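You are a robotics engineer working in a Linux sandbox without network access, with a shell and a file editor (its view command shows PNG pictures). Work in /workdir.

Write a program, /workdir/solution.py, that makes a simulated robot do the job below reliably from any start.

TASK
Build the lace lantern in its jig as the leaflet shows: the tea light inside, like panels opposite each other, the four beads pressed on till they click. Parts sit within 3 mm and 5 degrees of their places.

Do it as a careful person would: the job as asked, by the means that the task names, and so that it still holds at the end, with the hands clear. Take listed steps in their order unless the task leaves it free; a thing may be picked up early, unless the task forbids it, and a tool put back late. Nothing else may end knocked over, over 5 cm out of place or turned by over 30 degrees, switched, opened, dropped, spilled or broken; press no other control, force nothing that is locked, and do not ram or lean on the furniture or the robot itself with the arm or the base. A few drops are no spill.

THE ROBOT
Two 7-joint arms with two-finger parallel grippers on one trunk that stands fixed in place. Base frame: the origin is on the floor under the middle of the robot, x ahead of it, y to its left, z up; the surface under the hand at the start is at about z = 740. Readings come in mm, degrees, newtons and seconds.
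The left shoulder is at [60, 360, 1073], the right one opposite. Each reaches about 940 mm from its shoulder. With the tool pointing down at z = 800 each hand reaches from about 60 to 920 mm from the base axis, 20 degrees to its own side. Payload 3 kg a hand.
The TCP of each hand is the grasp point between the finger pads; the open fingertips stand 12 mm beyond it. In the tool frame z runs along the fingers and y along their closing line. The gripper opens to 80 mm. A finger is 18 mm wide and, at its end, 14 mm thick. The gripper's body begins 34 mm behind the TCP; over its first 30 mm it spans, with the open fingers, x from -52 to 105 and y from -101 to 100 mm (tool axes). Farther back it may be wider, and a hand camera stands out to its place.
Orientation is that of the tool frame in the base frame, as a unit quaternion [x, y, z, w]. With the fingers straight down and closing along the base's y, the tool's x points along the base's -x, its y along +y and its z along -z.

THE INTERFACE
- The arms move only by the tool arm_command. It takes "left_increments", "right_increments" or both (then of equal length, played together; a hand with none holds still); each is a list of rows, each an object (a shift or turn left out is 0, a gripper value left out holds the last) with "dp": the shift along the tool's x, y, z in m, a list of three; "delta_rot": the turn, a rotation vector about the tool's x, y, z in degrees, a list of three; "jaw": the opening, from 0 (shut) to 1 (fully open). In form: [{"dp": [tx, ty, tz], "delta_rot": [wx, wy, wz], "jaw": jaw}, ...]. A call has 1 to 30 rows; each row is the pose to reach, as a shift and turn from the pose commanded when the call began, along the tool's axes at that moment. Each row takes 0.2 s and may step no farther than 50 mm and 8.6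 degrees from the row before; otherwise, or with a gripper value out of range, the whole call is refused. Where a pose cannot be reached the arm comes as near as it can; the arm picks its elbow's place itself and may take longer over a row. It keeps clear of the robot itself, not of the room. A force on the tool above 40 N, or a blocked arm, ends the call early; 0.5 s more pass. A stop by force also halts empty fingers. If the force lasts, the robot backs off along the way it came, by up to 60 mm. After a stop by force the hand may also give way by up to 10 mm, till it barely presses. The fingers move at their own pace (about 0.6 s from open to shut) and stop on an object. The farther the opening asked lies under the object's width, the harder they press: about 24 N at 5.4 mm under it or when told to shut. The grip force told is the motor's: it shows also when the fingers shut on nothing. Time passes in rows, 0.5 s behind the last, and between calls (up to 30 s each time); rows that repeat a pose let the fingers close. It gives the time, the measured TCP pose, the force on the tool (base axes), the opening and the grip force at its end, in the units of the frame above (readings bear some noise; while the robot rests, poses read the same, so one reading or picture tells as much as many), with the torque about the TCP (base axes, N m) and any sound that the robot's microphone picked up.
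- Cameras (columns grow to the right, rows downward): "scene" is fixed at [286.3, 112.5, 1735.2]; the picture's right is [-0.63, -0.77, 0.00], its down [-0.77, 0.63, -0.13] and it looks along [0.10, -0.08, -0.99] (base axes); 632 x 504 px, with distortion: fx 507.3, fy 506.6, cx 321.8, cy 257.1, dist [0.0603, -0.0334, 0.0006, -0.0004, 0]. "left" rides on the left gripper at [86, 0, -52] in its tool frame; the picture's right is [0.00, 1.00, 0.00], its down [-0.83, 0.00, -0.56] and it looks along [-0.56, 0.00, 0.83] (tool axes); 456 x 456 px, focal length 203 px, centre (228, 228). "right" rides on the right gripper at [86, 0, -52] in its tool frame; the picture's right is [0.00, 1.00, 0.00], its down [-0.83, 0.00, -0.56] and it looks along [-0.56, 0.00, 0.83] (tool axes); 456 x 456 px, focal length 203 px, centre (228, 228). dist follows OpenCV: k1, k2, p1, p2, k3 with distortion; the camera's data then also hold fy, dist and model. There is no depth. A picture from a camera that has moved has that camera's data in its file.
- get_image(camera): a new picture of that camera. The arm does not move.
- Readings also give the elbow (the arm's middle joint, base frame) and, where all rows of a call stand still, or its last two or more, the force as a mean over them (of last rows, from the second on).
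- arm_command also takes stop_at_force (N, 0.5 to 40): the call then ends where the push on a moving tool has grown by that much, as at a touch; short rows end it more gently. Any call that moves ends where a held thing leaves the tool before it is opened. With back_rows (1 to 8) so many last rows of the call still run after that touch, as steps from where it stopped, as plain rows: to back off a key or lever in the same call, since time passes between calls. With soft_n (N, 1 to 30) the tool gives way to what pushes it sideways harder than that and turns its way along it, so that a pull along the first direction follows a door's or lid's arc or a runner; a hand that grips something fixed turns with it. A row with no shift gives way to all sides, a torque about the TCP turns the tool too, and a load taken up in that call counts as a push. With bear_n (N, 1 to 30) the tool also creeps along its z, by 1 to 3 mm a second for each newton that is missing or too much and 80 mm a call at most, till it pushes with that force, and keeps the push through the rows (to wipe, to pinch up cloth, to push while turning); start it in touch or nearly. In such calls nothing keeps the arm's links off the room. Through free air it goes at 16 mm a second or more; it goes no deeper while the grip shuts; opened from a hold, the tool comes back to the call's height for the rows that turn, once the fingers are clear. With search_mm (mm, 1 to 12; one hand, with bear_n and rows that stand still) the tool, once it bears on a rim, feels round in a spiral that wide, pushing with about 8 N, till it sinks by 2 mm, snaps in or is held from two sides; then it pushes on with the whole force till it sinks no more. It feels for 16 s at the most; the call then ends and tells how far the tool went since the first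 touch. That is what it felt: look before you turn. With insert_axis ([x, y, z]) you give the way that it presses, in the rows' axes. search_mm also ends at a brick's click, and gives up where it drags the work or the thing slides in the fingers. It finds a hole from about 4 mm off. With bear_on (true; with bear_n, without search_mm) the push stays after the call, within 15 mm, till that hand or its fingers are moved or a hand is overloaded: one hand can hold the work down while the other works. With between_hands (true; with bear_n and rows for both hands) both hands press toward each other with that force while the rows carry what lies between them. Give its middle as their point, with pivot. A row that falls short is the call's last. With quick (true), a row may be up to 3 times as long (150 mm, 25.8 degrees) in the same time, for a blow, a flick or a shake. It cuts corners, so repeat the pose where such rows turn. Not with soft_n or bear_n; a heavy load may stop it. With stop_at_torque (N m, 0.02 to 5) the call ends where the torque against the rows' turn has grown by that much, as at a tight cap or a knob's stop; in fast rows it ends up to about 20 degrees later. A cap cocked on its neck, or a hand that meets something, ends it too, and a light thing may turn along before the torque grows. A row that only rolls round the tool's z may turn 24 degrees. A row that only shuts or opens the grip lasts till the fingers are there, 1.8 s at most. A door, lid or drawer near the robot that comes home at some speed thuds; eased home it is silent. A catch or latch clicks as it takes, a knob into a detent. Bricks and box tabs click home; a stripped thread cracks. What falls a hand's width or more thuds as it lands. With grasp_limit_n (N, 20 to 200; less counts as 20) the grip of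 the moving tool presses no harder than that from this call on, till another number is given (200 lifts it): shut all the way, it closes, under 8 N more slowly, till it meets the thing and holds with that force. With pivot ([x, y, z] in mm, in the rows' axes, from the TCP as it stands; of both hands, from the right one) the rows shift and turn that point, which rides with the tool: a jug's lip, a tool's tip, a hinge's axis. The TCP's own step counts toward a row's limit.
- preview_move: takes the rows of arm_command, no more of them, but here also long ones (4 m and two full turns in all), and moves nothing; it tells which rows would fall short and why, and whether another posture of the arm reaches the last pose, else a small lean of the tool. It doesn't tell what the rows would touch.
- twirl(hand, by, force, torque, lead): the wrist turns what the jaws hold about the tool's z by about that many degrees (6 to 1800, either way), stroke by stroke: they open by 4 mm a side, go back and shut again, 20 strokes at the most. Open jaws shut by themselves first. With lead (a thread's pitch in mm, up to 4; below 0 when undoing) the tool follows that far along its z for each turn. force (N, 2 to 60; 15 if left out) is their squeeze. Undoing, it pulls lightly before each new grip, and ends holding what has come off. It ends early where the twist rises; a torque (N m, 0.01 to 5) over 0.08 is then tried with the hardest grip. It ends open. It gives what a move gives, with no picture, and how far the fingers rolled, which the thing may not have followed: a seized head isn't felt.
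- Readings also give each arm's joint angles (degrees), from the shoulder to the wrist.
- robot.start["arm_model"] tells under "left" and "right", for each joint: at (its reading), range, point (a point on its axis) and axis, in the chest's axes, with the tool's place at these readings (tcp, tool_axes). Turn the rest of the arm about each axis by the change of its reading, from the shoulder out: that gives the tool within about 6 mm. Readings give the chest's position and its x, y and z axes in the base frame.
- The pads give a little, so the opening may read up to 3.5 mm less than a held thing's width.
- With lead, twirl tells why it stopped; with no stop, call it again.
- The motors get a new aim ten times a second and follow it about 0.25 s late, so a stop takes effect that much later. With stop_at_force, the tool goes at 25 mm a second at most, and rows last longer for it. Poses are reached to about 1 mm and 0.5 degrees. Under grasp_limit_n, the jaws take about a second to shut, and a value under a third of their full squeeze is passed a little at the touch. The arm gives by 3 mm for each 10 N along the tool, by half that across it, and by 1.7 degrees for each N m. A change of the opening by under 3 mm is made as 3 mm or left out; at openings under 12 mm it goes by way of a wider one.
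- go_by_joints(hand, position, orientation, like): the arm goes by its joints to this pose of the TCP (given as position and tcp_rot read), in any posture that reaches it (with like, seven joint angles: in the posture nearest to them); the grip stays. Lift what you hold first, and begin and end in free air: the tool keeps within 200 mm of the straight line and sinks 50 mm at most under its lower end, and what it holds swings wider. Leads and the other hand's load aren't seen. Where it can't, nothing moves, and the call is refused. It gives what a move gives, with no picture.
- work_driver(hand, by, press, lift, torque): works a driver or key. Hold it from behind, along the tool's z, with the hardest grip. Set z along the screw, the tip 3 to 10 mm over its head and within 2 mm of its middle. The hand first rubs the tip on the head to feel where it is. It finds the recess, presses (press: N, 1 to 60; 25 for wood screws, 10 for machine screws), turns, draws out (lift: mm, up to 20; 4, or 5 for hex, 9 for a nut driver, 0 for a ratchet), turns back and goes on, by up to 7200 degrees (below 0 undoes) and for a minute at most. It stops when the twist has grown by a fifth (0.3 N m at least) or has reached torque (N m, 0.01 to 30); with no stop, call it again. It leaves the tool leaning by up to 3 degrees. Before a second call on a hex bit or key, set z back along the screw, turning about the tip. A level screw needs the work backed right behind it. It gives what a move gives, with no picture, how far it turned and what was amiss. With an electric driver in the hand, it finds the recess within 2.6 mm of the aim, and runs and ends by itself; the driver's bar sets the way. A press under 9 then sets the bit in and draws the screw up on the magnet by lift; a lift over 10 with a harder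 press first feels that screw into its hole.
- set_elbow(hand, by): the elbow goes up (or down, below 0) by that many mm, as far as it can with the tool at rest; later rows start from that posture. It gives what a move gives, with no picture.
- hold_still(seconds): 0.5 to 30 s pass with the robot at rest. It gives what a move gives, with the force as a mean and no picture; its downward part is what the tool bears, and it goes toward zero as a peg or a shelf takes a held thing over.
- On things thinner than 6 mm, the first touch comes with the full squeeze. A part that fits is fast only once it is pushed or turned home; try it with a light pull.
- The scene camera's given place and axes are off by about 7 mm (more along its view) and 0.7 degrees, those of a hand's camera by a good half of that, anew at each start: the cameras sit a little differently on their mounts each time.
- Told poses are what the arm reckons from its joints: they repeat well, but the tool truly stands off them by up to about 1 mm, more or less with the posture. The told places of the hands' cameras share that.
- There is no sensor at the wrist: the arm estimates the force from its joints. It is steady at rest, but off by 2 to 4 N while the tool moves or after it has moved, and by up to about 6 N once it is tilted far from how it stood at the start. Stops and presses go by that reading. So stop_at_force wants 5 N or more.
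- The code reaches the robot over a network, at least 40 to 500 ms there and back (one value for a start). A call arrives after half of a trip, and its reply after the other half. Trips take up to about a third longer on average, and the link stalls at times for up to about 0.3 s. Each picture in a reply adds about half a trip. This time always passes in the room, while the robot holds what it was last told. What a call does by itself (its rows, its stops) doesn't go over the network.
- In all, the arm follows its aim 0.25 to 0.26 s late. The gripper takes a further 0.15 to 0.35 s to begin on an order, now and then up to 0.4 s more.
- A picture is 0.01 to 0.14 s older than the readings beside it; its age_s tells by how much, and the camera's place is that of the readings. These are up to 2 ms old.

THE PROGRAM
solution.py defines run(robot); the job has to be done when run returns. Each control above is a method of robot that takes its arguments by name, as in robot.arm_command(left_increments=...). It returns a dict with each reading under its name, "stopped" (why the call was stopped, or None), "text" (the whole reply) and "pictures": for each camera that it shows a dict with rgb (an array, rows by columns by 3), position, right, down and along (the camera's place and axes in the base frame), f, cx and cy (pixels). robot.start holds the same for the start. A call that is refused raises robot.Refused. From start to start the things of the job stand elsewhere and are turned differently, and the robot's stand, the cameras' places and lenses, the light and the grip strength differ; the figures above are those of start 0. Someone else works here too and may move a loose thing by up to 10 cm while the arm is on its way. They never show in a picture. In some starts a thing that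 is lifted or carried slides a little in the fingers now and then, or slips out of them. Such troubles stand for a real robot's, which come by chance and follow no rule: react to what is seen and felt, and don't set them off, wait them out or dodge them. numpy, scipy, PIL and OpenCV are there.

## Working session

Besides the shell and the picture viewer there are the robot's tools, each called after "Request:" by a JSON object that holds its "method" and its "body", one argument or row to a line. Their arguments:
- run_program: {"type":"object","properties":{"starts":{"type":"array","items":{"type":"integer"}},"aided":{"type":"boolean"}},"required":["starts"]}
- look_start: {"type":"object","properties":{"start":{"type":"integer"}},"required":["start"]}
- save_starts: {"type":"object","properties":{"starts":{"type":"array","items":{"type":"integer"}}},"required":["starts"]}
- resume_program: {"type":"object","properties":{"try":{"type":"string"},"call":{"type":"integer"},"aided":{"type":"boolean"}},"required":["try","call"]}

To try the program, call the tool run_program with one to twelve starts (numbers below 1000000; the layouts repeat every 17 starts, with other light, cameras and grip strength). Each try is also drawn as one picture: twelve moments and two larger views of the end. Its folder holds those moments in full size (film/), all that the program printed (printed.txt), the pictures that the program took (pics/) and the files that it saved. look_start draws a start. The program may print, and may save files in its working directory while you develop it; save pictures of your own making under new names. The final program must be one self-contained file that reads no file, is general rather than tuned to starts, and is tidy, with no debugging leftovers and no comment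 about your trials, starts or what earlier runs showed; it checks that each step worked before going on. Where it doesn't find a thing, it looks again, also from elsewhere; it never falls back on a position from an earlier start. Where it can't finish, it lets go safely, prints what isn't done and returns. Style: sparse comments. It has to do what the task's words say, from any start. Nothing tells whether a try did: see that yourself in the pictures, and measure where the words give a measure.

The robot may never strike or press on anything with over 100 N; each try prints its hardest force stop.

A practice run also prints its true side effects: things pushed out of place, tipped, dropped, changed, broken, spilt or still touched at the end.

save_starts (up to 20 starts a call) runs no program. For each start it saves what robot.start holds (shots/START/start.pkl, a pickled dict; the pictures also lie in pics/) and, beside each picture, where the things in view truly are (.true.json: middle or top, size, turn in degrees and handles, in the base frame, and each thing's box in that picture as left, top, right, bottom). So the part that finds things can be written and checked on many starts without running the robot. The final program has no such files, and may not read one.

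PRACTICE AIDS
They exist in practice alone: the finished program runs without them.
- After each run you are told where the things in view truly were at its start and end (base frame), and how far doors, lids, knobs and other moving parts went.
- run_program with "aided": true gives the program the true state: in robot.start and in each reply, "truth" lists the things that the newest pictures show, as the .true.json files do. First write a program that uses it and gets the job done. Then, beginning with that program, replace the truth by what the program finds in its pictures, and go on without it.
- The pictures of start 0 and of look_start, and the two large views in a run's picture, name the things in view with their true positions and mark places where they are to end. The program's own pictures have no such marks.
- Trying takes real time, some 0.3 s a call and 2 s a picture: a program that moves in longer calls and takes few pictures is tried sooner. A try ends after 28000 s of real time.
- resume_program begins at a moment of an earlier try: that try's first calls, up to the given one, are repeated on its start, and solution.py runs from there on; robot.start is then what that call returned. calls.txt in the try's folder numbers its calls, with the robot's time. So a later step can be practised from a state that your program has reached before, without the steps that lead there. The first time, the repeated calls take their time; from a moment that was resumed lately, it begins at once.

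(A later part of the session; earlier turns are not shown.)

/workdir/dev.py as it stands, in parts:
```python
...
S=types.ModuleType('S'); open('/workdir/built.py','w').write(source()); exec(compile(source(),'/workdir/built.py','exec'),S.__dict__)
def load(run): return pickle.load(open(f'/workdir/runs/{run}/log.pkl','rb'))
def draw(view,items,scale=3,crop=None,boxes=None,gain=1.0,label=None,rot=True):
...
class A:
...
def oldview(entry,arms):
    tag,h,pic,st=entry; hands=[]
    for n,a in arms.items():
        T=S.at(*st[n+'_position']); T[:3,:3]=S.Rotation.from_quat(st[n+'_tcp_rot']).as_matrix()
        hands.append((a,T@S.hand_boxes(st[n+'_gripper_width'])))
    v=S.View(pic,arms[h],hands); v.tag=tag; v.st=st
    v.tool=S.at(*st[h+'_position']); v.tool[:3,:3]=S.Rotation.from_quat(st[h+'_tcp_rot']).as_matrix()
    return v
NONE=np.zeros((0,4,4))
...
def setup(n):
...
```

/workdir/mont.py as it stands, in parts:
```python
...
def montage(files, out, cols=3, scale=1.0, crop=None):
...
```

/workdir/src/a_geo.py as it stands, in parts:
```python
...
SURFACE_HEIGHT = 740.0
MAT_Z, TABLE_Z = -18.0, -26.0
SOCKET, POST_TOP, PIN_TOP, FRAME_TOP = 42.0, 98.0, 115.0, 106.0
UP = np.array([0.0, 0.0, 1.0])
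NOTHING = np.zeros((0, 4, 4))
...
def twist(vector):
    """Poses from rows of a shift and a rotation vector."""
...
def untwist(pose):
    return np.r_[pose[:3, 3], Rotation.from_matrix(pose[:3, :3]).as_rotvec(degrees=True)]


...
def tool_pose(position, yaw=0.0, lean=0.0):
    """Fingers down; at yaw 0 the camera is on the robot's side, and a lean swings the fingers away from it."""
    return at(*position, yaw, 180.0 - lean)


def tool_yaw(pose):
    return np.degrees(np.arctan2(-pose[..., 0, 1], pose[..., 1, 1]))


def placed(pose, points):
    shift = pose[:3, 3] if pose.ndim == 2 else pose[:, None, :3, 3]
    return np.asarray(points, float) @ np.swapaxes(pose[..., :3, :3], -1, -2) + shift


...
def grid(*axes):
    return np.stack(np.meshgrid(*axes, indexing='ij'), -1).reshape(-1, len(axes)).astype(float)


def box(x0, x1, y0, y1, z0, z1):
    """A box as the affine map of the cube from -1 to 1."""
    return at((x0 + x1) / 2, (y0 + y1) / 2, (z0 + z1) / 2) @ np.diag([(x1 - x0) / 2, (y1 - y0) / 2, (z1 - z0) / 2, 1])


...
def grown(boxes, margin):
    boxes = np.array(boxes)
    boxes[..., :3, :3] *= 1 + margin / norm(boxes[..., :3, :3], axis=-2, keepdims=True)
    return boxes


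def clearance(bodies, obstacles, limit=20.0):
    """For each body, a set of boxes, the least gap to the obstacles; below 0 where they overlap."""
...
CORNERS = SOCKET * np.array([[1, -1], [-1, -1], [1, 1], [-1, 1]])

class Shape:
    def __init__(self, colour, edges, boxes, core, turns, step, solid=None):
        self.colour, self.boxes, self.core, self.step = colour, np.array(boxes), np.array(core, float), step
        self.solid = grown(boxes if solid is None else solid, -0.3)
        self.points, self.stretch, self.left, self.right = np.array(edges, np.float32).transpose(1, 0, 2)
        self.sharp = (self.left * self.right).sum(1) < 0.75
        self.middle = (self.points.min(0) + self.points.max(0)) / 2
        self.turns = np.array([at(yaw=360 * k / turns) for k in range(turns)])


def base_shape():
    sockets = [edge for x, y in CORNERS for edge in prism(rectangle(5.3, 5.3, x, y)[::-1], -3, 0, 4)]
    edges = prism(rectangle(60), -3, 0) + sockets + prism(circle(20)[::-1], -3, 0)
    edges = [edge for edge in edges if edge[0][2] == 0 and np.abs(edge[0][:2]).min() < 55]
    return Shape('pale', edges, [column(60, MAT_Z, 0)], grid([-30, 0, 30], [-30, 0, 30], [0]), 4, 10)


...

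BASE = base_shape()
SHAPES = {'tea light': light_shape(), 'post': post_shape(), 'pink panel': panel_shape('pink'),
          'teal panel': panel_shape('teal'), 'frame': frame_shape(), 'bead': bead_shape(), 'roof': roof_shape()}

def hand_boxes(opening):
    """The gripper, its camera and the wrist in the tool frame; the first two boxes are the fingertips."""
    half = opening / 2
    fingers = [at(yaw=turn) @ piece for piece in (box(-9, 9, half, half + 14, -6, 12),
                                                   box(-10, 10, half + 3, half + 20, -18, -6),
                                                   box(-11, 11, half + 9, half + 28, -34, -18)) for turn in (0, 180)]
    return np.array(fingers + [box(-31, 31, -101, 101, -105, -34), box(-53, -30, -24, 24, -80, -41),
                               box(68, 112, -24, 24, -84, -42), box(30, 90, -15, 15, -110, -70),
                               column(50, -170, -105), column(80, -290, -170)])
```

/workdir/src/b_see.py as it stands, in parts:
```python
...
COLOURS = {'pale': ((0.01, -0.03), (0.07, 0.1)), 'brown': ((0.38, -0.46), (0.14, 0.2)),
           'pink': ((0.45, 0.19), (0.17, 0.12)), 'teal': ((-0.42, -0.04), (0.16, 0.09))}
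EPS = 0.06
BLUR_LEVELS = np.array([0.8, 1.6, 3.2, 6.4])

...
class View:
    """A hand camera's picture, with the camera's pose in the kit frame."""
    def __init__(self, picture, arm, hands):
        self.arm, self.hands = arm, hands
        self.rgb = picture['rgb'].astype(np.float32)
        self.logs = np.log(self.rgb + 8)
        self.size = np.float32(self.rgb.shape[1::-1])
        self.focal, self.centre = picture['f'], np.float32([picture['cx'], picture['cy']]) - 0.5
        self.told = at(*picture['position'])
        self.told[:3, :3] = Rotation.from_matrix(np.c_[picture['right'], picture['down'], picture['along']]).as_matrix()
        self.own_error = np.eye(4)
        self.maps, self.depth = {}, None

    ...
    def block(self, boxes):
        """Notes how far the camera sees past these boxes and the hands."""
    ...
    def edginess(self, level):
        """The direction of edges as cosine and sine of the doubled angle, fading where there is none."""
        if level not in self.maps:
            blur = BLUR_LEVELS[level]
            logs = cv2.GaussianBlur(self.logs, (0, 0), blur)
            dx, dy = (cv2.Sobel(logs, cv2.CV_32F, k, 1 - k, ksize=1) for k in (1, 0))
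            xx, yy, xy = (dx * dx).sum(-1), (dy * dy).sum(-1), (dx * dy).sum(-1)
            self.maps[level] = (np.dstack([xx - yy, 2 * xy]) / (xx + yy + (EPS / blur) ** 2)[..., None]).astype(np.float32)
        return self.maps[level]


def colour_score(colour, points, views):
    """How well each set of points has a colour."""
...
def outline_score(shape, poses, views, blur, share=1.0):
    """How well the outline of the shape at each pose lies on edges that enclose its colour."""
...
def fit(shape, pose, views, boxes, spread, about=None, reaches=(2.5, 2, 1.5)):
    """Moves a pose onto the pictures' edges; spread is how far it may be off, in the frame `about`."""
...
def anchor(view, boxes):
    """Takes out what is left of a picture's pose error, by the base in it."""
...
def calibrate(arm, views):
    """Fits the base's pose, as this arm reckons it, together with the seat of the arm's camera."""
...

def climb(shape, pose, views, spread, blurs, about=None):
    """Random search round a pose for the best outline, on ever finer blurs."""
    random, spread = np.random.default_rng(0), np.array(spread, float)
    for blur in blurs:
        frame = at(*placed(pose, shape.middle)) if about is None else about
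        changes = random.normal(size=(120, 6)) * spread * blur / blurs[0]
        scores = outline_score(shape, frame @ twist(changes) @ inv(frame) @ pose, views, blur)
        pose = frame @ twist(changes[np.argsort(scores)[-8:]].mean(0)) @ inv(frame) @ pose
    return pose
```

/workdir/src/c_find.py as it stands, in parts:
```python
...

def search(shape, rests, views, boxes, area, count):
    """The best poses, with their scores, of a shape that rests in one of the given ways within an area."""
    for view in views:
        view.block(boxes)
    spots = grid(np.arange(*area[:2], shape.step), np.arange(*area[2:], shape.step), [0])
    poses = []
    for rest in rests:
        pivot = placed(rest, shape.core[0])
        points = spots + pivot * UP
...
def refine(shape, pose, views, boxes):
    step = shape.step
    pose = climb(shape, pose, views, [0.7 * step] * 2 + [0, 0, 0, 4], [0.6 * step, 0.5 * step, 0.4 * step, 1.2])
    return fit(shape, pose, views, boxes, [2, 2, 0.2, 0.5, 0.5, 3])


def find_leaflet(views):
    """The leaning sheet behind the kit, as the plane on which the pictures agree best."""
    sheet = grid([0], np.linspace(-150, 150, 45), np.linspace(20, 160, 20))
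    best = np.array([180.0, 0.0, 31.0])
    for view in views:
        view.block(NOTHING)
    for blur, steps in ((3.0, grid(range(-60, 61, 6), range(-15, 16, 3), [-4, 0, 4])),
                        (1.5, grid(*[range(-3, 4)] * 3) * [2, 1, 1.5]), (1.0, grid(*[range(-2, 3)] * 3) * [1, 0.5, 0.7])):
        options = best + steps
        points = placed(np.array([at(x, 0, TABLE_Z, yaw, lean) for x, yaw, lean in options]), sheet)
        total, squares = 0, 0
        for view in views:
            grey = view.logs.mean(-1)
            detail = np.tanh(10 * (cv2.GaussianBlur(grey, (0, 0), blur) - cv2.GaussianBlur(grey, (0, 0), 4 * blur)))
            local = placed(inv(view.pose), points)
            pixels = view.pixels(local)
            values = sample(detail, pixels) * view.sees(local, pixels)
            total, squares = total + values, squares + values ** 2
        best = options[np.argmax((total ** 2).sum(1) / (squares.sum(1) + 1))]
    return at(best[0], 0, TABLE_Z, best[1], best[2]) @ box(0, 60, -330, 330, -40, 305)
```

```bash
cd /workdir; python3 - <<'E'
s=open('src/a_geo.py').read()
a=s.index("class Shape:"); 
s=s[:a]+'''class Shape:
    """Edges and colour for the cameras, boxes for the planner, and the part's turns about its own axis."""

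    def __init__(self, colour, edges, boxes, core, turns, step, solid=None):
        self.colour, self.boxes, self.core, self.step = colour, np.array(boxes), np.array(core, float), step
        self.solid = grown(boxes if solid is None else solid, -0.3)
        self.points, self.stretch, self.left, self.right = np.array(edges, np.float32).transpose(1, 0, 2)
        self.sharp = (self.left * self.right).sum(1) < 0.75
        self.middle = (self.points.min(0) + self.points.max(0)) / 2
        self.turns = np.array([at(yaw=360 * k / turns) for k in range(turns)])
        self.round = turns > 4
'''+s[s.index("\n\ndef base_shape"):]
s=s.replace('''def hand_boxes(opening):
    """The gripper, its camera and the wrist in the tool frame; the first two boxes are the fingertips."""''','''def hand_boxes(opening, tip=12.0):
    """The gripper, its camera and the wrist in the tool frame."""''').replace("half + 14, -6, 12)","half + 14, -6, tip)")
s=s.replace("BASE = base_shape()\nSHAPES = {","BASE = base_shape()\nSHAPES = {'base': BASE, ")
open('src/a_geo.py','w').write(s)

s=open('src/b_see.py').read()
s=s.replace("EPS = 0.06\n","").replace("(EPS / blur)","(0.06 / blur)")
a=s.index("def climb(")
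s=s[:a]+'''def climb(shape, pose, views, spread, blurs, about=None):
    """Random search round a pose for the best outline, on ever finer blurs."""
    random, spread = np.random.default_rng(0), np.array(spread, float)
    for blur in blurs:
        frame = at(*placed(pose, shape.middle)) if about is None else about
        draws = random.normal(size=(60, 6)) * (spread > 0)
        draws = np.r_[draws, -draws]
        changes = draws * spread * blur / blurs[0]
        scores = outline_score(shape, frame @ twist(changes) @ inv(frame) @ pose, views, blur)
        best = np.argsort(scores - 0.002 * (draws ** 2).sum(1))[-6:]
        pose = frame @ twist(changes[best].mean(0)) @ inv(frame) @ pose
    return pose
'''
s=s.replace("""        self.arm, self.hands = arm, hands
""","""        self.arm, self.hands = arm, hands
        self.number = picture.get('number')  #dbg
""")
open('src/b_see.py','w').write(s)

s=open('src/c_find.py').read()
a=s.index("def search("); b=s.index("def find_leaflet")
s=s[:a]+'''def refine(shape, pose, views, boxes, shift):
    """The best pose, with its score, within some mm of the given one on the same support."""
    reach = norm((placed(pose, shape.points) - placed(pose, shape.middle))[:, :2], axis=1).max()
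    yaw = 0 if shape.round and pose[2, 2] > 0.99 else np.degrees(shift / reach)
    pose = climb(shape, pose, views, [shift, shift, 0, 0, 0, yaw], np.geomspace(max(shift, 1.5), 1.0, 5))
    pose = fit(shape, pose, views, boxes, [1, 1, 0.2, 0.5, 0.5, 0.01 + yaw / 3])
    return outline_score(shape, pose[None], views, 1.2)[0], pose


def search(shape, rests, views, boxes, area):
    """The best pose, with its score, of a shape that rests in one of the given ways within an area."""
    for view in views:
        view.block(boxes)
    spots = grid(np.arange(*area[:2], shape.step), np.arange(*area[2:], shape.step), [0])
    poses = []
    for rest in rests:
        pivot = placed(rest, shape.core[0])
        points = spots + pivot * UP
        points = points[colour_score(shape.colour, points[:, None], views) > 0.45]
        period = 360 / len(shape.turns) if rest[2, 2] > 0.99 else 360
        reach = norm((placed(rest, shape.points) - pivot)[:, :2], axis=1).max()
        turned = np.array([at(yaw=yaw) @ at(*-pivot) @ rest
                           for yaw in np.arange(0, period, np.degrees(1.5 * shape.step / reach))])
        poses.append((twist(np.c_[points, 0 * points])[:, None] @ turned).reshape(-1, 4, 4))
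    poses = np.concatenate(poses)
    colour = colour_score(shape.colour, placed(poses, shape.core), views)
    poses = poses[colour > max(0.45, colour.max(initial=0) - 0.35)]
    if len(poses) > 2000:
        poses = poses[np.argsort(outline_score(shape, poses, views, 0.6 * shape.step, 0.25))[-2000:]]
    poses = poses[clearance(poses[:, None] @ shape.solid, boxes, 0.0) > -shape.step]
    scores = outline_score(shape, poses, views, 0.6 * shape.step)
    middles = placed(poses, shape.middle[None])[:, 0]
    found = [(0.0, None)]
    while len(found) < 5 and scores.max(initial=0) > max(0.08, 0.7 * found[0][0]):
        best = np.argmax(scores)
        scores[norm(middles - middles[best], axis=1) < 2 * shape.step] = 0
        score, pose = refine(shape, poses[best], views, boxes, 0.7 * shape.step)
        if clearance((pose @ shape.solid)[None], boxes)[0] > -3:
            found = sorted(found + [(score, pose)], key=lambda entry: -entry[0])
    return found[0]


def find_mat(views):
    """The mat under the kit, as a box."""
    xs, ys = np.arange(-300.0, 250, 3), np.arange(-480.0, 480, 3)
    blue = colour_score('blue', grid(xs, ys, [MAT_Z])[:, None], views).reshape(len(xs), -1) > 0.4
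    xs, ys = xs[blue.sum(1) > 60], ys[blue.sum(0) > 40]
    return box(xs.min() - 2, xs.max() + 2, ys.min() - 2, ys.max() + 2, TABLE_Z, MAT_Z)


'''+s[b:]
open('src/c_find.py','w').write(s)
s=open('src/b_see.py').read().replace("'teal': ((-0.42, -0.04), (0.16, 0.09))}","'teal': ((-0.42, -0.04), (0.16, 0.09)),\n           'blue': ((-0.16, 0.14), (0.08, 0.08))}"); open('src/b_see.py','w').write(s)
E
cat > src/d_arm.py <<'E'


# The arms

class Setback(Exception):
    """A step did not work; the job looks again and makes another attempt."""


class Slipped(Setback):
    """The held part left the fingers."""


class Arm:
    def __init__(self, robot, readings, name, side):
        self.robot, self.readings, self.name, self.side = robot, readings, name, side
        self.kit = at(550, 0, SURFACE_HEIGHT - TABLE_Z)
        self.mount, self.birch = np.eye(4), np.array([0.03, -0.09])
        self.holds = False

    @property
    def told(self):
        pose = at(*self.readings[self.name + '_position'])
        pose[:3, :3] = Rotation.from_quat(self.readings[self.name + '_tcp_rot']).as_matrix()
        return pose

    @property
    def pose(self):
        return inv(self.kit) @ self.told

    @property
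    def opening(self):
        return self.readings[self.name + '_gripper_width']

    def yaw(self, pose):
        """The tool's yaw, counted within the wrist's range."""
        return (tool_yaw(pose) + 70 * self.side + 180) % 360 - 180 - 70 * self.side

    def can_face(self, pose):
        return np.abs(self.yaw(pose) + 70 * self.side) < 143

    def line(self, start, end, step=45.0, turn=5.8):
        """Poses that ease from start to end, turning the way that the wrist can."""
        yaws = self.yaw(start), self.yaw(end)
        first, last = (at(yaw=-yaw)[:3, :3] @ pose[:3, :3] for yaw, pose in zip(yaws, (start, end)))
        tilt = Rotation.from_matrix(last @ first.T).as_rotvec()
        shift = end[:3, 3] - start[:3, 3]
        count = int(np.ceil(1.25 * max(norm(shift) / step, np.hypot(yaws[1] - yaws[0], np.degrees(norm(tilt))) / turn, 0.1)))
        poses = []
        for share in np.arange(1, count + 1) / count:
            share -= 0.04 * np.sin(2 * np.pi * share)
            pose = at(*(start[:3, 3] + share * shift), yaws[0] + share * (yaws[1] - yaws[0]))
            pose[:3, :3] = pose[:3, :3] @ Rotation.from_rotvec(share * tilt).as_matrix() @ first
            poses.append(pose)
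        return poses + [end]

    def path(self, *stops, **pace):
        stops = (self.pose,) + stops
        return [pose for start, end in zip(stops, stops[1:]) for pose in self.line(start, end, **pace)]

    def rows(self, poses, origin, jaw=None):
        changes = [untwist(inv(origin) @ pose) for pose in poses]
        grip = {} if jaw is None else {'jaw': float(np.clip(jaw / 80, 0, 1))}
        return {self.name + '_increments': [dict(dp=list(c[:3] / 1000), delta_rot=list(c[3:]), **grip) for c in changes]}

    def play(self, poses, jaw=None, **options):
        """Runs through the poses; tells whether something stopped the tool."""
        origin = self.pose
        for k in range(0, len(poses), 30):
            self.readings.update(self.robot.arm_command(**self.rows(poses[k:k + 30], origin, jaw), **options))
            stopped = self.readings['stopped']
            if stopped: log('stopped', self.name, stopped[:110], untwist(self.pose)[:3])  #dbg
            if self.holds and (self.opening < 0.5 or 'left the tool' in (stopped or '')):
                self.holds = False
                raise Slipped('it slipped out of the fingers')
            if stopped:
                return True
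            origin = poses[k:k + 30][-1]
        return False

    def go(self, *stops, jaw=None, **pace):
        """A move through free air."""
        for _ in range(2):
            if self.play(self.path(*stops, **pace), jaw):
                raise Setback('the arm was stopped on its way')
            error = untwist(inv(stops[-1]) @ self.pose)
            if norm(error[:3]) < 3 and norm(error[3:]) < 2:
                return
            stops = stops[-1:]
        raise Setback('the arm fell short')

    def reaches(self, *stops):
        poses = self.path(*stops, step=400, turn=45)[:30]
        return 'fall short' not in self.robot.preview_move(**self.rows(poses, self.pose))['text']

    def shifts(self, *offsets, **options):
        """Runs through these offsets from where the tool stands, without turning it."""
        return self.play([at(*offset) @ self.pose for offset in offsets], **options)

    def lower(self, depth, force, step=1.5):
        return self.shifts(*np.linspace(0, -depth, int(depth / step) + 2)[1:, None] * UP, stop_at_force=force)

    def settle(self, tip, target, tolerance):
        """Brings a point that rides with the tool over its target, arriving from above."""
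        for _ in range(7):
            error = target - placed(self.pose, tip)
            if norm(error[:2]) < tolerance and abs(error[2]) < 0.7:
                break
            self.shifts(*[0.8 * error + lift * UP for lift in (2, 2, 1, 0)])
        log('settle', _, error)  #dbg

    def set_jaw(self, opening):
        self.holds = False
        self.play([self.pose], opening)
E
cat > src/e_job.py <<'E'


# The job

class Kind:
    """How a kind of part is held and set in: the grip's width and places (x, y, z, cost), and its depth in its seat."""

    def __init__(self, name, count, width, places, depth, rests):
        self.name, self.count, self.width, self.depth, self.rests = name, count, width, depth, rests
        self.shape = SHAPES[name]
        grips = [(tool_pose(place[:3], 0, lean), place[3]) for place in places for lean in range(-100, 101, 10)]
        poses, costs = map(np.array, zip(*grips))
        free = clearance(poses[:, None] @ hand_boxes(width + 10), self.shape.boxes) > 2.5
        self.grips = (self.shape.turns[:, None] @ poses[free]).reshape(-1, 4, 4)
        self.costs = np.tile(costs[free], len(self.shape.turns))


def standing(*heights):
    return [at(z=z) for z in heights]


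def spots(xs, y, zs):
    return [(x, y, z, 0.15 * abs(x) + 0.4 * k) for x in xs for k, z in enumerate(zs)]


KINDS = {kind.name: kind for kind in (
    Kind('post', 4, 16, spots([0], 0, [86, 90]), 12, standing(-4)),
    Kind('pink panel', 2, 2, spots([0], 0, [86, 89]), POST_TOP, standing(MAT_Z)),
    Kind('teal panel', 2, 2, spots([0], 0, [86, 89]), POST_TOP, standing(MAT_Z)),
    Kind('roof', 1, 16, spots([0], 0, [42, 45]), 6, standing(MAT_Z, TABLE_Z)),
    Kind('frame', 1, 27, spots([0], 40.5, [6, 9, 13]), 17, standing(MAT_Z + 8)),
    Kind('tea light', 1, 38, spots([0], 0, [19, 21]), 5, standing(MAT_Z, TABLE_Z)),
    Kind('bead', 4, 16, spots([0, -4, 4], 0, [13.5, 16, 18]), 9, standing(MAT_Z, TABLE_Z)))}

# The leaflet's steps: each part's kind and its seat.
STEPS = ([('tea light', at(z=-5))] + [('post', at(x, y)) for x, y in CORNERS]
         + [('pink panel', at(x, 0, 0, 90)) for x in (SOCKET, -SOCKET)]
         + [('teal panel', at(0, y)) for y in (SOCKET, -SOCKET)] + [('frame', at(z=POST_TOP))]
         + [('bead', at(x, y, FRAME_TOP)) for x, y in CORNERS] + [('roof', at(z=FRAME_TOP - 6))])
WORK_AREA = (-235, 200, -420, 420)
MIN_SCORE = 0.16


class Part:
    def __init__(self, name, pose, seat=None):
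        self.name, self.shape, self.pose, self.seat = name, SHAPES[name], pose, seat


def misfit(shape, pose, seat):
    """The seat turned the way that is nearest to the pose, and how far the pose is off it in mm and degrees."""
    options = seat @ shape.turns
    seat = options[np.argmax((options[:, :3, :3] * pose[:3, :3]).sum((1, 2)))]
    if shape.round:
        seat = seat @ at(yaw=untwist(inv(seat) @ pose)[5])
    return seat, norm(placed(pose, shape.middle) - placed(seat, shape.middle)), norm(untwist(inv(seat) @ pose)[3:])


def camera_on(target, distance, yaw, lean):
    """The tool pose from which the camera sees the target clear of the fingers."""
    pose = tool_pose((0, 0, 0), yaw, lean)
    return at(*(target - placed(pose, [86 - 0.375 * distance, 0, 0.927 * distance - 52]))) @ pose


class Job:
    def __init__(self, robot):
        self.robot, self.readings = robot, dict(robot.start)
        self.arms = [Arm(robot, self.readings, 'left', 1), Arm(robot, self.readings, 'right', -1)]
        self.base = Part('base', np.eye(4), np.eye(4))
        self.parts = [self.base]
        self.fixtures = [at(yaw=90 * k) @ box(61, 68, -42, 42, MAT_Z, -6) for k in range(4)]
        self.floor = [box(-600, 600, -900, 900, -100, TABLE_Z)]

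    def other(self, arm):
        return self.arms[arm is self.arms[0]]

    def things(self, *without):
        return np.concatenate([self.fixtures] + [part.pose @ part.shape.boxes for part in self.parts if part not in without])

    def obstacles(self, *without):
        return np.concatenate([self.floor, self.things(*without)])

    def look(self, arm):
        picture = self.robot.get_image(camera=arm.name)['pictures'][arm.name]
        return View(picture, arm, [(each, each.told @ hand_boxes(each.opening)) for each in self.arms])

    # Moving

    def route(self, arm, end, opening, load=None, grip=None):
        """Up, across and down to a pose, no higher than the hand and its load need."""
        start, obstacles = arm.pose, self.obstacles(load)
        body = hand_boxes(opening) if load is None else np.r_[hand_boxes(opening), grown(grip @ load.shape.boxes, 8)]
        if norm((end - start)[:2, 3]) < 6 and norm(untwist(inv(start) @ end)[3:]) < 15:
            return [end]
        for height in max(start[2, 3], end[2, 3]) + np.arange(0, 260, 15):
            up, over = (at(z=height - pose[2, 3]) @ pose for pose in (start, end))
            across = np.array([up] + arm.line(up, over, 20, 8))
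            if clearance(across[:, None] @ body, obstacles).min() > 12:
                return [up] * int(height > start[2, 3] + 1) + [over] * int(height > end[2, 3] + 1) + [end]
        raise Setback('there is no clear way')

    def travel(self, arm, end, opening=None):
        opening = arm.opening if opening is None else opening
        if norm(untwist(inv(end) @ arm.pose)) > 3 or abs(opening - arm.opening) > 4:
            arm.go(*self.route(arm, end, max(opening, arm.opening)), jaw=opening)

    def aside(self, arm):
        return inv(arm.kit) @ tool_pose((470, 420 * arm.side, 1080), -20 * arm.side)

    def stand_by(self, arm, busy):
        """Takes the idle hand to where it sees the lantern best and is clear of the other hand's poses."""
        hands = (np.array(busy)[:, None] @ hand_boxes(60)).reshape(-1, 4, 4)
        for distance, yaw in ((300, 50), (340, 60), (400, 70)):
            pose = camera_on(80 * UP, distance, -yaw * arm.side, 30)
            if clearance((pose @ hand_boxes(80))[None], hands, 60.0)[0] > 50:
                if norm(untwist(inv(pose) @ arm.pose)) < 3 or arm.reaches(*self.route(arm, pose, 80)):
                    return self.travel(arm, pose, 80)
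        self.travel(arm, self.aside(arm), 80)

    # Getting to know the table

    def find_base(self):
        for x, y in ((540, 200), (470, 140), (620, 260)):
            views = []
            for arm in self.arms:
                arm.go(inv(arm.kit) @ tool_pose((x, y * arm.side, 1120), 0, -20), jaw=80)
                views.append(self.look(arm))
            score, pose = search(BASE, [np.eye(4)], views, NOTHING, (-250, 250, -250, 250))
            log('base', score, pose)  #dbg
            if score > 0.25:
                pose = misfit(BASE, np.eye(4), at(*pose[:2, 3], 0, untwist(pose)[5]))[0]
                for arm in self.arms:
                    arm.kit = arm.kit @ pose
                return views
        raise Setback('the base is not to be seen')

    def tour(self, arm, stops):
        """Pictures from these poses, with the other hand out of the way."""
        self.travel(self.other(arm), self.aside(self.other(arm)), 80)
        views = []
        for pose in stops:
            if arm.reaches(*self.route(arm, pose, 80)):
                self.travel(arm, pose, 80)
                views.append(self.look(arm))
        return views

    def prepare(self):
        views = self.find_base()
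        unknown = [box(-250, 150, -400, 400, MAT_Z, 115), box(150, 400, -400, 400, MAT_Z, 60), box(240, 400, -400, 400, 60, 240)]
        self.floor += unknown
        for arm in self.arms:
            stops = [tool_pose((30, y * arm.side, 230), 0, -20) for y in (230, 90)]
            stops += [camera_on(np.zeros(3), 240, yaw * arm.side, lean) for yaw, lean in ((65, -5), (0, 20), (-70, -5))]
            stops += [camera_on(80 * UP, 300, -50 * arm.side, 30)]
            views += self.tour(arm, stops)
            calibrate(arm, [view for view in views if view.arm is arm])
            log('cal', arm.name, untwist(arm.kit), untwist(arm.mount), [norm(v.own_error[:3, 3]).round(2) for v in views if v.arm is arm])  #dbg
        del self.floor[-len(unknown):]
        self.fixtures.append(find_leaflet(views))
        self.floor.append(find_mat(views))
        for kind in KINDS.values():
            while len(self.loose(kind.name)) < kind.count and self.spot(kind, kind.rests, views, WORK_AREA):
                pass
        self.note_holders()
        for part in self.parts[1:]:
            score, part.pose = self.follow(part, views, 2)
            log('found', part.name, score, untwist(part.pose))  #dbg
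        keep('survey', self, views)  #dbg

    def loose(self, name):
        return [part for part in self.parts if part.name == name and part.seat is None]

    def spot(self, kind, rests, views, area):
        score, pose = search(kind.shape, rests, views, self.things(), area)
        log('spot', kind.name, score, pose is not None and untwist(pose))  #dbg
        if score > MIN_SCORE:
            self.parts.append(Part(kind.name, pose))
        return score > MIN_SCORE

    def note_holders(self):
        """Adds the stand and the rails that the parts came in to the obstacles."""
        if self.loose('post'):
            feet = np.array([part.pose[:2, 3] for part in self.loose('post')])
            (x0, y0), (x1, y1) = feet.min(0) - 11, feet.max(0) + 11
            self.fixtures.append(box(x0, x1, y0, y1, MAT_Z, -4))
        for part in self.loose('pink panel') + self.loose('teal panel'):
            self.fixtures += [part.pose @ box(-31, 31, y - 4, y + 4, 0, 17) for y in (-6, 6)]
        for part in self.loose('frame'):
            self.fixtures += [at(*part.pose[:3, 3]) @ box(-42, 42, y - 6, y + 6, -8, 0) for y in (-40, 40)]

    def follow(self, part, views, shift):
        boxes = self.things(part)
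        for view in views:
            view.block(boxes)
        return refine(part.shape, part.pose, views, boxes, shift)

    # Taking a part

    def room(self, tools, opening, obstacles):
        """The least gap round the hand as it comes straight down to each pose."""
        hand = hand_boxes(opening, 9.0)
        gaps = clearance(tools[:, None] @ hand, obstacles, 12.0)
        for height in (15, 40, 75, 115):
            open_ = gaps > 3.5
            gaps[open_] = np.minimum(gaps[open_], clearance((at(z=height) @ tools[open_])[:, None] @ hand, obstacles, 12.0))
        return gaps

    def effort(self, arm, tools, opening, obstacles):
        """How awkward each tool pose is for the arm; infinite where the hand does not fit."""
        lean = np.degrees(np.arccos(np.clip(-tools[:, 2, 2], -1, 1)))
        wrist = placed(arm.kit @ tools, [[0, 0, -210]])[:, 0] - [60, 360 * arm.side, 1073]
        costs = (lean / 25) ** 2 + np.abs(arm.yaw(tools) + 40 * arm.side) / 120 + norm(wrist, axis=1) / 300
        usable = arm.can_face(tools) & (np.abs(tools[:, 2, 1]) < 0.4) & (lean < 95)
        gaps = np.zeros(len(tools))
        gaps[usable] = self.room(tools[usable], opening, obstacles)
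        if usable.any():
            tight = np.zeros(len(tools))
            tight[gaps > 3.5] = 12 - self.room(at(z=8) @ tools[gaps > 3.5], opening, obstacles)
            costs += tight / 4
        return np.where(gaps > 3.5, costs, np.inf)

    def plans(self, part, seat):
        """Ways to take a part to a seat, the easiest first: cost, arm, opening, grasp pose and final tool pose."""
        kind, obstacles, plans = KINDS[part.name], self.obstacles(part), []
        tools = part.pose @ kind.grips
        down = np.flatnonzero(tools[:, 2, 2] < -0.6)
        for arm, (margin, extra) in itertools.product(self.arms, ((18, 0), (11, 1))):
            opening = max(kind.width + margin, 14)
            costs = kind.costs[down] + extra + self.effort(arm, tools[down], opening, obstacles)
            for k in np.argsort(costs)[:min(12, np.isfinite(costs).sum())]:
                ends = seat @ part.shape.turns @ kind.grips[down[k]]
                more = self.effort(arm, ends, max(kind.width + 11, 14), obstacles)
                more += np.abs(arm.yaw(ends) - arm.yaw(tools[down[k]])) / 300
                plans += [(costs[k] + more[j], arm, opening, tools[down[k]], ends[j])
                          for j in np.argsort(more)[:2] if np.isfinite(more[j])]
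        return sorted(plans, key=lambda plan: plan[0])

    def choose(self, name, seat):
        """The loose part of this kind that is easiest to bring to the seat, and how."""
        plans = [plan + (part,) for part in self.loose(name) for plan in self.plans(part, seat)]
        refused = []
        for cost, arm, opening, grasp, end, part in sorted(plans, key=lambda plan: plan[0]):
            if len(refused) > 15 or any(each is arm and norm(untwist(inv(pose) @ grasp)) < 12 for each, pose in refused):
                continue
            way = self.route(arm, grasp, opening)
            self.stand_by(self.other(arm), [arm.pose] + way + [at(z=z) @ pose for pose in (grasp, end) for z in (0, 130)])
            if arm.reaches(*way, at(z=130) @ grasp, at(z=130) @ end, end):
                log('plan', name, arm.name, cost, opening, untwist(part.pose)[:3], 'yaw', arm.yaw(grasp), arm.yaw(end), 'grip', untwist(inv(part.pose) @ grasp)[:3], 'lean', np.degrees(np.arcsin([grasp[2, 0], end[2, 0]])))  #dbg
                return part, arm, opening, grasp, end
            log('unreachable', arm.name, cost, untwist(grasp)[:3], arm.yaw(grasp), arm.yaw(end))  #dbg
            refused.append((arm, grasp))
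        raise Setback('the hand cannot get at it')

    def take(self, arm, part, opening, grasp):
        """Looks at the part once more from just above, and grips it; gives its pose in the tool frame."""
        kind, expected = KINDS[part.name], part.pose
        self.travel(arm, at(z=40) @ grasp, opening)
        views = [self.look(arm)]
        score, pose = self.follow(part, views, 1.5)
        x, y, z = expected[:3, 3]
        nearby = search(part.shape, [at(-x, -y) @ expected], views, self.things(part), (x - 120, x + 120, y - 120, y + 120))
        log('hover', score, untwist(inv(expected) @ pose), 'nearby', nearby[0], nearby[1] is not None and nearby[1][:3, 3] - expected[:3, 3])  #dbg
        keep('hover', self, views, part=part, pose=pose)  #dbg
        if nearby[0] > max(score + 0.12, MIN_SCORE):
            part.pose = nearby[1]
            raise Setback('it had been moved')
        if score < MIN_SCORE:
            self.parts.remove(part)
            raise Setback('it was not where it had been seen')
        part.pose = pose
        grasp = pose @ inv(expected) @ grasp
        arm.go(at(z=40) @ grasp)
        if arm.play(arm.path(grasp, step=6), stop_at_force=8):
            self.parts.remove(part)
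            raise Setback('the hand met something on the way down')
        arm.settle(np.zeros(3), grasp[:3, 3], 1.0)
        arm.set_jaw(0)
        log('grip', arm.opening, untwist(inv(grasp) @ arm.pose))  #dbg
        if not max(kind.width - 4, 0.5) < arm.opening < kind.width + 2.5:
            arm.set_jaw(opening)
            self.parts.remove(part)
            raise Setback('the fingers did not get it')
        arm.holds = True
        grip = inv(arm.pose) @ pose
        nominal = inv(grasp) @ pose
        grip[1, 3] = nominal[1, 3]
        return grip

    # Setting it in

    def survey_lantern(self, arm, part):
        """Pictures of the lantern from both hands, tied to the base."""
        views = [self.look(arm), self.look(self.other(arm))]
        for view in views:
            anchor(view, self.things(self.base))
        return views

    def measure(self, arm, part, grip, wide):
        """The part's pose in the fingers; it can slide and swing in the plane of the pads."""
        tool, shape = arm.pose, part.shape
        part.pose = tool @ grip
        views, boxes = self.survey_lantern(arm, part), self.things(part)
        for view in views:
            view.block(boxes)
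        if wide:
            changes = grid(np.arange(-6, 6.1, 1.5), [0], np.arange(-9, 25, 1.5), [0], np.arange(-12, 12.1, 2), [0])
            poses = tool @ twist(changes) @ grip
            scores = outline_score(shape, poses, views, 2.0, 0.5) - 0.004 * norm(changes, axis=1) ** 0.8
            part.pose = poses[np.argmax(scores)]
        twirl = 0.01 if shape.round else 1.0
        pose = climb(shape, part.pose, views, [1, 0.4, 1, 0.4, 0.8, twirl], (1.6, 1.2, 0.9), tool)
        part.pose = fit(shape, pose, views, boxes, [1, 0.5, 1, 0.5, 0.8, twirl], tool)
        score = outline_score(shape, part.pose[None], views, 1.2)[0]
        log('measure', score, untwist(inv(tool) @ part.pose @ inv(grip)), 'w', arm.opening, 'anchors', [v.own_error[:3, 3] for v in views])  #dbg
        keep('measure', self, views, part=part, pose=part.pose, tool=tool, grip=grip)  #dbg
        return inv(tool) @ part.pose, views

    def seated(self, name, near, within):
        return [part for part in self.parts if part.name == name and part.seat is not None
                and norm(part.seat[:2, 3] - near[:2, 3]) < within]

    def check(self, part, views):
        """Measures a part that stands in its seat, and gives its score."""
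        boxes, foot = self.things(part), at(*part.seat[:3, 3])
        for view in views:
            view.block(boxes)
        seat, twirl = misfit(part.shape, part.pose, part.seat)[0], 0.01 if part.shape.round else 1.0
        tilt = 0.7 if part.name == 'post' else 0.3
        play = 0.25 if part.name == 'post' else 0.7
        pose = climb(part.shape, seat, views, [play, play, 0, tilt, tilt, twirl], (1.6, 1.2, 0.9), foot)
        part.pose = fit(part.shape, pose, views, boxes, [play, play, 0.3, tilt, tilt, twirl], foot)
        score = outline_score(part.shape, part.pose[None], views, 1.2)[0]
        log('  check', part.name, score, untwist(inv(foot) @ part.pose @ inv(seat) @ foot))  #dbg
        return score

    def goal(self, part, seat, views):
        """The seat as the parts that form it really stand."""
        if part.name in ('tea light', 'post'):
            return seat
        if part.name in ('bead', 'roof'):
            frame = self.seated('frame', seat, 100)[0]
            self.check(frame, views)
            actual = frame.pose @ inv(misfit(frame.shape, frame.pose, frame.seat)[0]) @ seat
            return at(*(actual - seat)[:2, 3]) @ seat
        posts = self.seated('post', seat, 70 if part.name == 'frame' else 50)
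        for post in posts:
            self.check(post, views)
        feet = np.array([post.seat[:2, 3] - seat[:2, 3] for post in posts])
        leans = np.array([placed(post.pose, POST_TOP * UP)[:2] - post.seat[:2, 3] for post in posts])
        yaw = np.degrees((feet[:, 0] * leans[:, 1] - feet[:, 1] * leans[:, 0]).sum() / (feet ** 2).sum())
        return at(*(seat[:3, 3] + [*leans.mean(0), 0]), yaw) @ at(*-seat[:3, 3]) @ seat

    def slide_panel(self, arm, grip, goal, side):
        """One lower corner into its groove, then the other, so that the panel's length need not fit at once."""
        def tool(x, z, tilt):
            return goal @ at(side * (37.5 + x), 0, POST_TOP + z, 0, side * tilt) @ at(-side * 37.5) @ inv(grip)
        start = tool(-1.2, 2, 3.5)
        arm.go(at(z=2) @ start, start)
        arm.settle(placed(grip, [side * 15, 0, 0]), placed(start @ grip, [side * 15, 0, 0]), 0.25)
        drift = arm.pose @ inv(start)
        stops = [drift @ pose for pose in (tool(-1.2, -2, 3.5), tool(1, -2.5, 3.5), tool(1, -8, 3.5), tool(0, -14, 0))]
        log('corners', *[untwist(inv(goal) @ arm.pose @ grip @ at(s * 37.5))[:3] for s in (side, -side)])  #dbg
        return not arm.play(arm.path(*stops, step=1.6, turn=0.9), stop_at_force=5)

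    def insert(self, arm, part, grip, goal, attempt):
        """Lowers the part into its seat; tells whether it went all the way."""
        depth = KINDS[part.name].depth

        def height():
            return (arm.pose @ grip)[2, 3] - goal[2, 3]
        if 'panel' in part.name:
            towards_camera = np.sign(goal[:3, 0] @ arm.pose[:3, 0])
            if not self.slide_panel(arm, grip, goal, towards_camera * (-1) ** attempt):
                return False
            arm.lower(height() - 4, 12, 4)
            arm.lower(height() + 2, 7)
        else:
            arm.go(at(z=depth + 3) @ goal @ inv(grip))
            arm.settle(grip[:3, 3], goal[:3, 3] + (depth + 2) * UP, 0.25 if part.name in ('post', 'roof') else 0.45)
            arm.lower(height() + 2.5, 6)
        log('height', height())  #dbg
        if part.name == 'post' and depth - 3 < height() < depth + 3:
            arm.play([arm.pose] * 3, bear_n=6, search_mm=3, insert_axis=list(-arm.pose[2, :3]))
            log('searched', height(), untwist(inv(goal) @ arm.pose @ grip))  #dbg
        if part.name == 'bead' and height() < 4:
            for force in (20, 30):
                arm.lower(0.4 * force + 2, force)
                log('pressed', height(), 'snap' in self.readings['text'])  #dbg
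                if 'heard: snap' in self.readings['text']:
                    return True
            return False
        return height() < 2.5

    def set_in(self, arm, part, grip, seat):
        """Carries the held part over its seat, measures it there and sets it in."""
        kind = KINDS[part.name]
        over = at(z=kind.depth + 25) @ seat
        arm.go(at(z=16) @ arm.pose, step=8)
        arm.go(*self.route(arm, over @ inv(grip), kind.width, part, grip), step=35)
        for attempt in range(6):
            grip, views = self.measure(arm, part, grip, True)
            seat = misfit(part.shape, part.pose, seat)[0]
            arm.go(at(z=kind.depth + 6) @ seat @ inv(grip))
            grip, views = self.measure(arm, part, grip, False)
            if self.insert(arm, part, grip, self.goal(part, seat, views), attempt):
                part.pose = seat
                return
            arm.go(at(z=over[2, 3] - (arm.pose @ grip)[2, 3]) @ arm.pose, step=10)
        raise Setback('it would not go in')

    def do_step(self, name, seat):
        part, arm, opening, grasp, end = self.choose(name, seat)
        seat = misfit(part.shape, end @ inv(grasp) @ part.pose, seat)[0]
        grip = self.take(arm, part, opening, grasp)
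        self.set_in(arm, part, grip, seat)
        arm.set_jaw(max(KINDS[name].width + 11, 14))
        arm.go(at(z=45) @ arm.pose, step=15)
        part.seat = seat
        views = self.survey_lantern(arm, part)
        score = self.check(part, views)
        keep('placed', self, views, part=part, pose=part.pose)  #dbg
        if score < MIN_SCORE:
            raise Setback('it is not seen in its place')

    def build(self):
        self.prepare()
        for name, seat in STEPS:
            log('==', name, seat[:3, 3], self.readings['time_s'])  #dbg
            for attempt in range(3):
                try:
                    self.do_step(name, seat)
                    break
                except Slipped as setback:
                    print(name, setback)
                    return
                except Setback as setback:
                    log('SETBACK', setback)  #dbg
                    print(name, setback)
                    if any(arm.holds for arm in self.arms) or not self.loose(name):
                        return
        for arm in self.arms:
            self.travel(arm, self.aside(arm), 80)


def run(robot):
    Job(robot).build()
E
cat > shim.py <<'E'


import pickle as _pickle, traceback as _tb, time as _time
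np.set_printoptions(precision=2, suppress=True, linewidth=250)
_KEPT, _CALLS, _F = [], [], []
def _fmt(a):
    if isinstance(a, (float, np.floating)): return '%.2f' % a
    if isinstance(a, (list, tuple)): return '[' + ', '.join(map(_fmt, a)) + ']'
    return ' '.join(str(a).split())
def log(*a):
    if not _F: _F.append(open('out.txt', 'w'))
    print(len(_CALLS), *map(_fmt, a), file=_F[0]); _F[0].flush()
def keep(tag, job, views, part=None, **data):
    _KEPT.append(dict(tag=tag, call=len(_CALLS), arms={a.name: dict(kit=a.kit, mount=a.mount, birch=a.birch, side=a.side) for a in job.arms},
                      views=[dict(number=v.number, arm=v.arm.name, hands=[(a.name, h) for a, h in v.hands], own_error=v.own_error) for v in views],
                      parts=[(p.name, p.pose.copy(), p.seat) for p in job.parts], part=job.parts.index(part) if part in job.parts else None,
                      name=part and part.name, fixtures=list(job.fixtures), floor=list(job.floor), **data))
class _Rec:
    def __init__(s, robot): s.r, s.start, s.Refused = robot, robot.start, robot.Refused
    def __getattr__(s, name):
        def call(**kw):
            out = getattr(s.r, name)(**kw)
            _CALLS.append((name, {k: v for k, v in kw.items() if 'increments' not in k}, dict(out, pictures={c: {k: v for k, v in p.items() if k != 'rgb'} for c, p in out['pictures'].items()})))
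            for p in out['pictures'].values(): p['number'] = len(_CALLS)
            if 'heard' in out['text']: log('HEARD', [l for l in out['text'].split('\n') if l.startswith('heard')])
            return out
        return call
_run = run
def run(robot):
    try:
        _run(_Rec(robot))
    except Exception:
        log(_tb.format_exc()); print(_tb.format_exc()[-600:])
    finally:
        log('cpu', _time.process_time())
        _pickle.dump(dict(kept=_KEPT, calls=_CALLS), open('log.pkl', 'wb'))
E
cat > build.py <<'E'
import sys, glob
src=''.join(open(f).read() for f in sorted(glob.glob('/workdir/src/*.py')))
if 'final' in sys.argv: src=''.join(l for l in src.splitlines(True) if not l.rstrip().endswith('#dbg'))
else: src+=open('/workdir/shim.py').read()+''.join(open(f).read() for f in sys.argv[1:])
compile(src,'solution.py','exec'); open('/workdir/solution.py','w').write(src); print(src.count('\n'),'lines')
E
cat >> dev.py <<'E'
S.log=lambda *a: None; S.keep=lambda *a,**k: None
class Run:
    def __init__(s,run):
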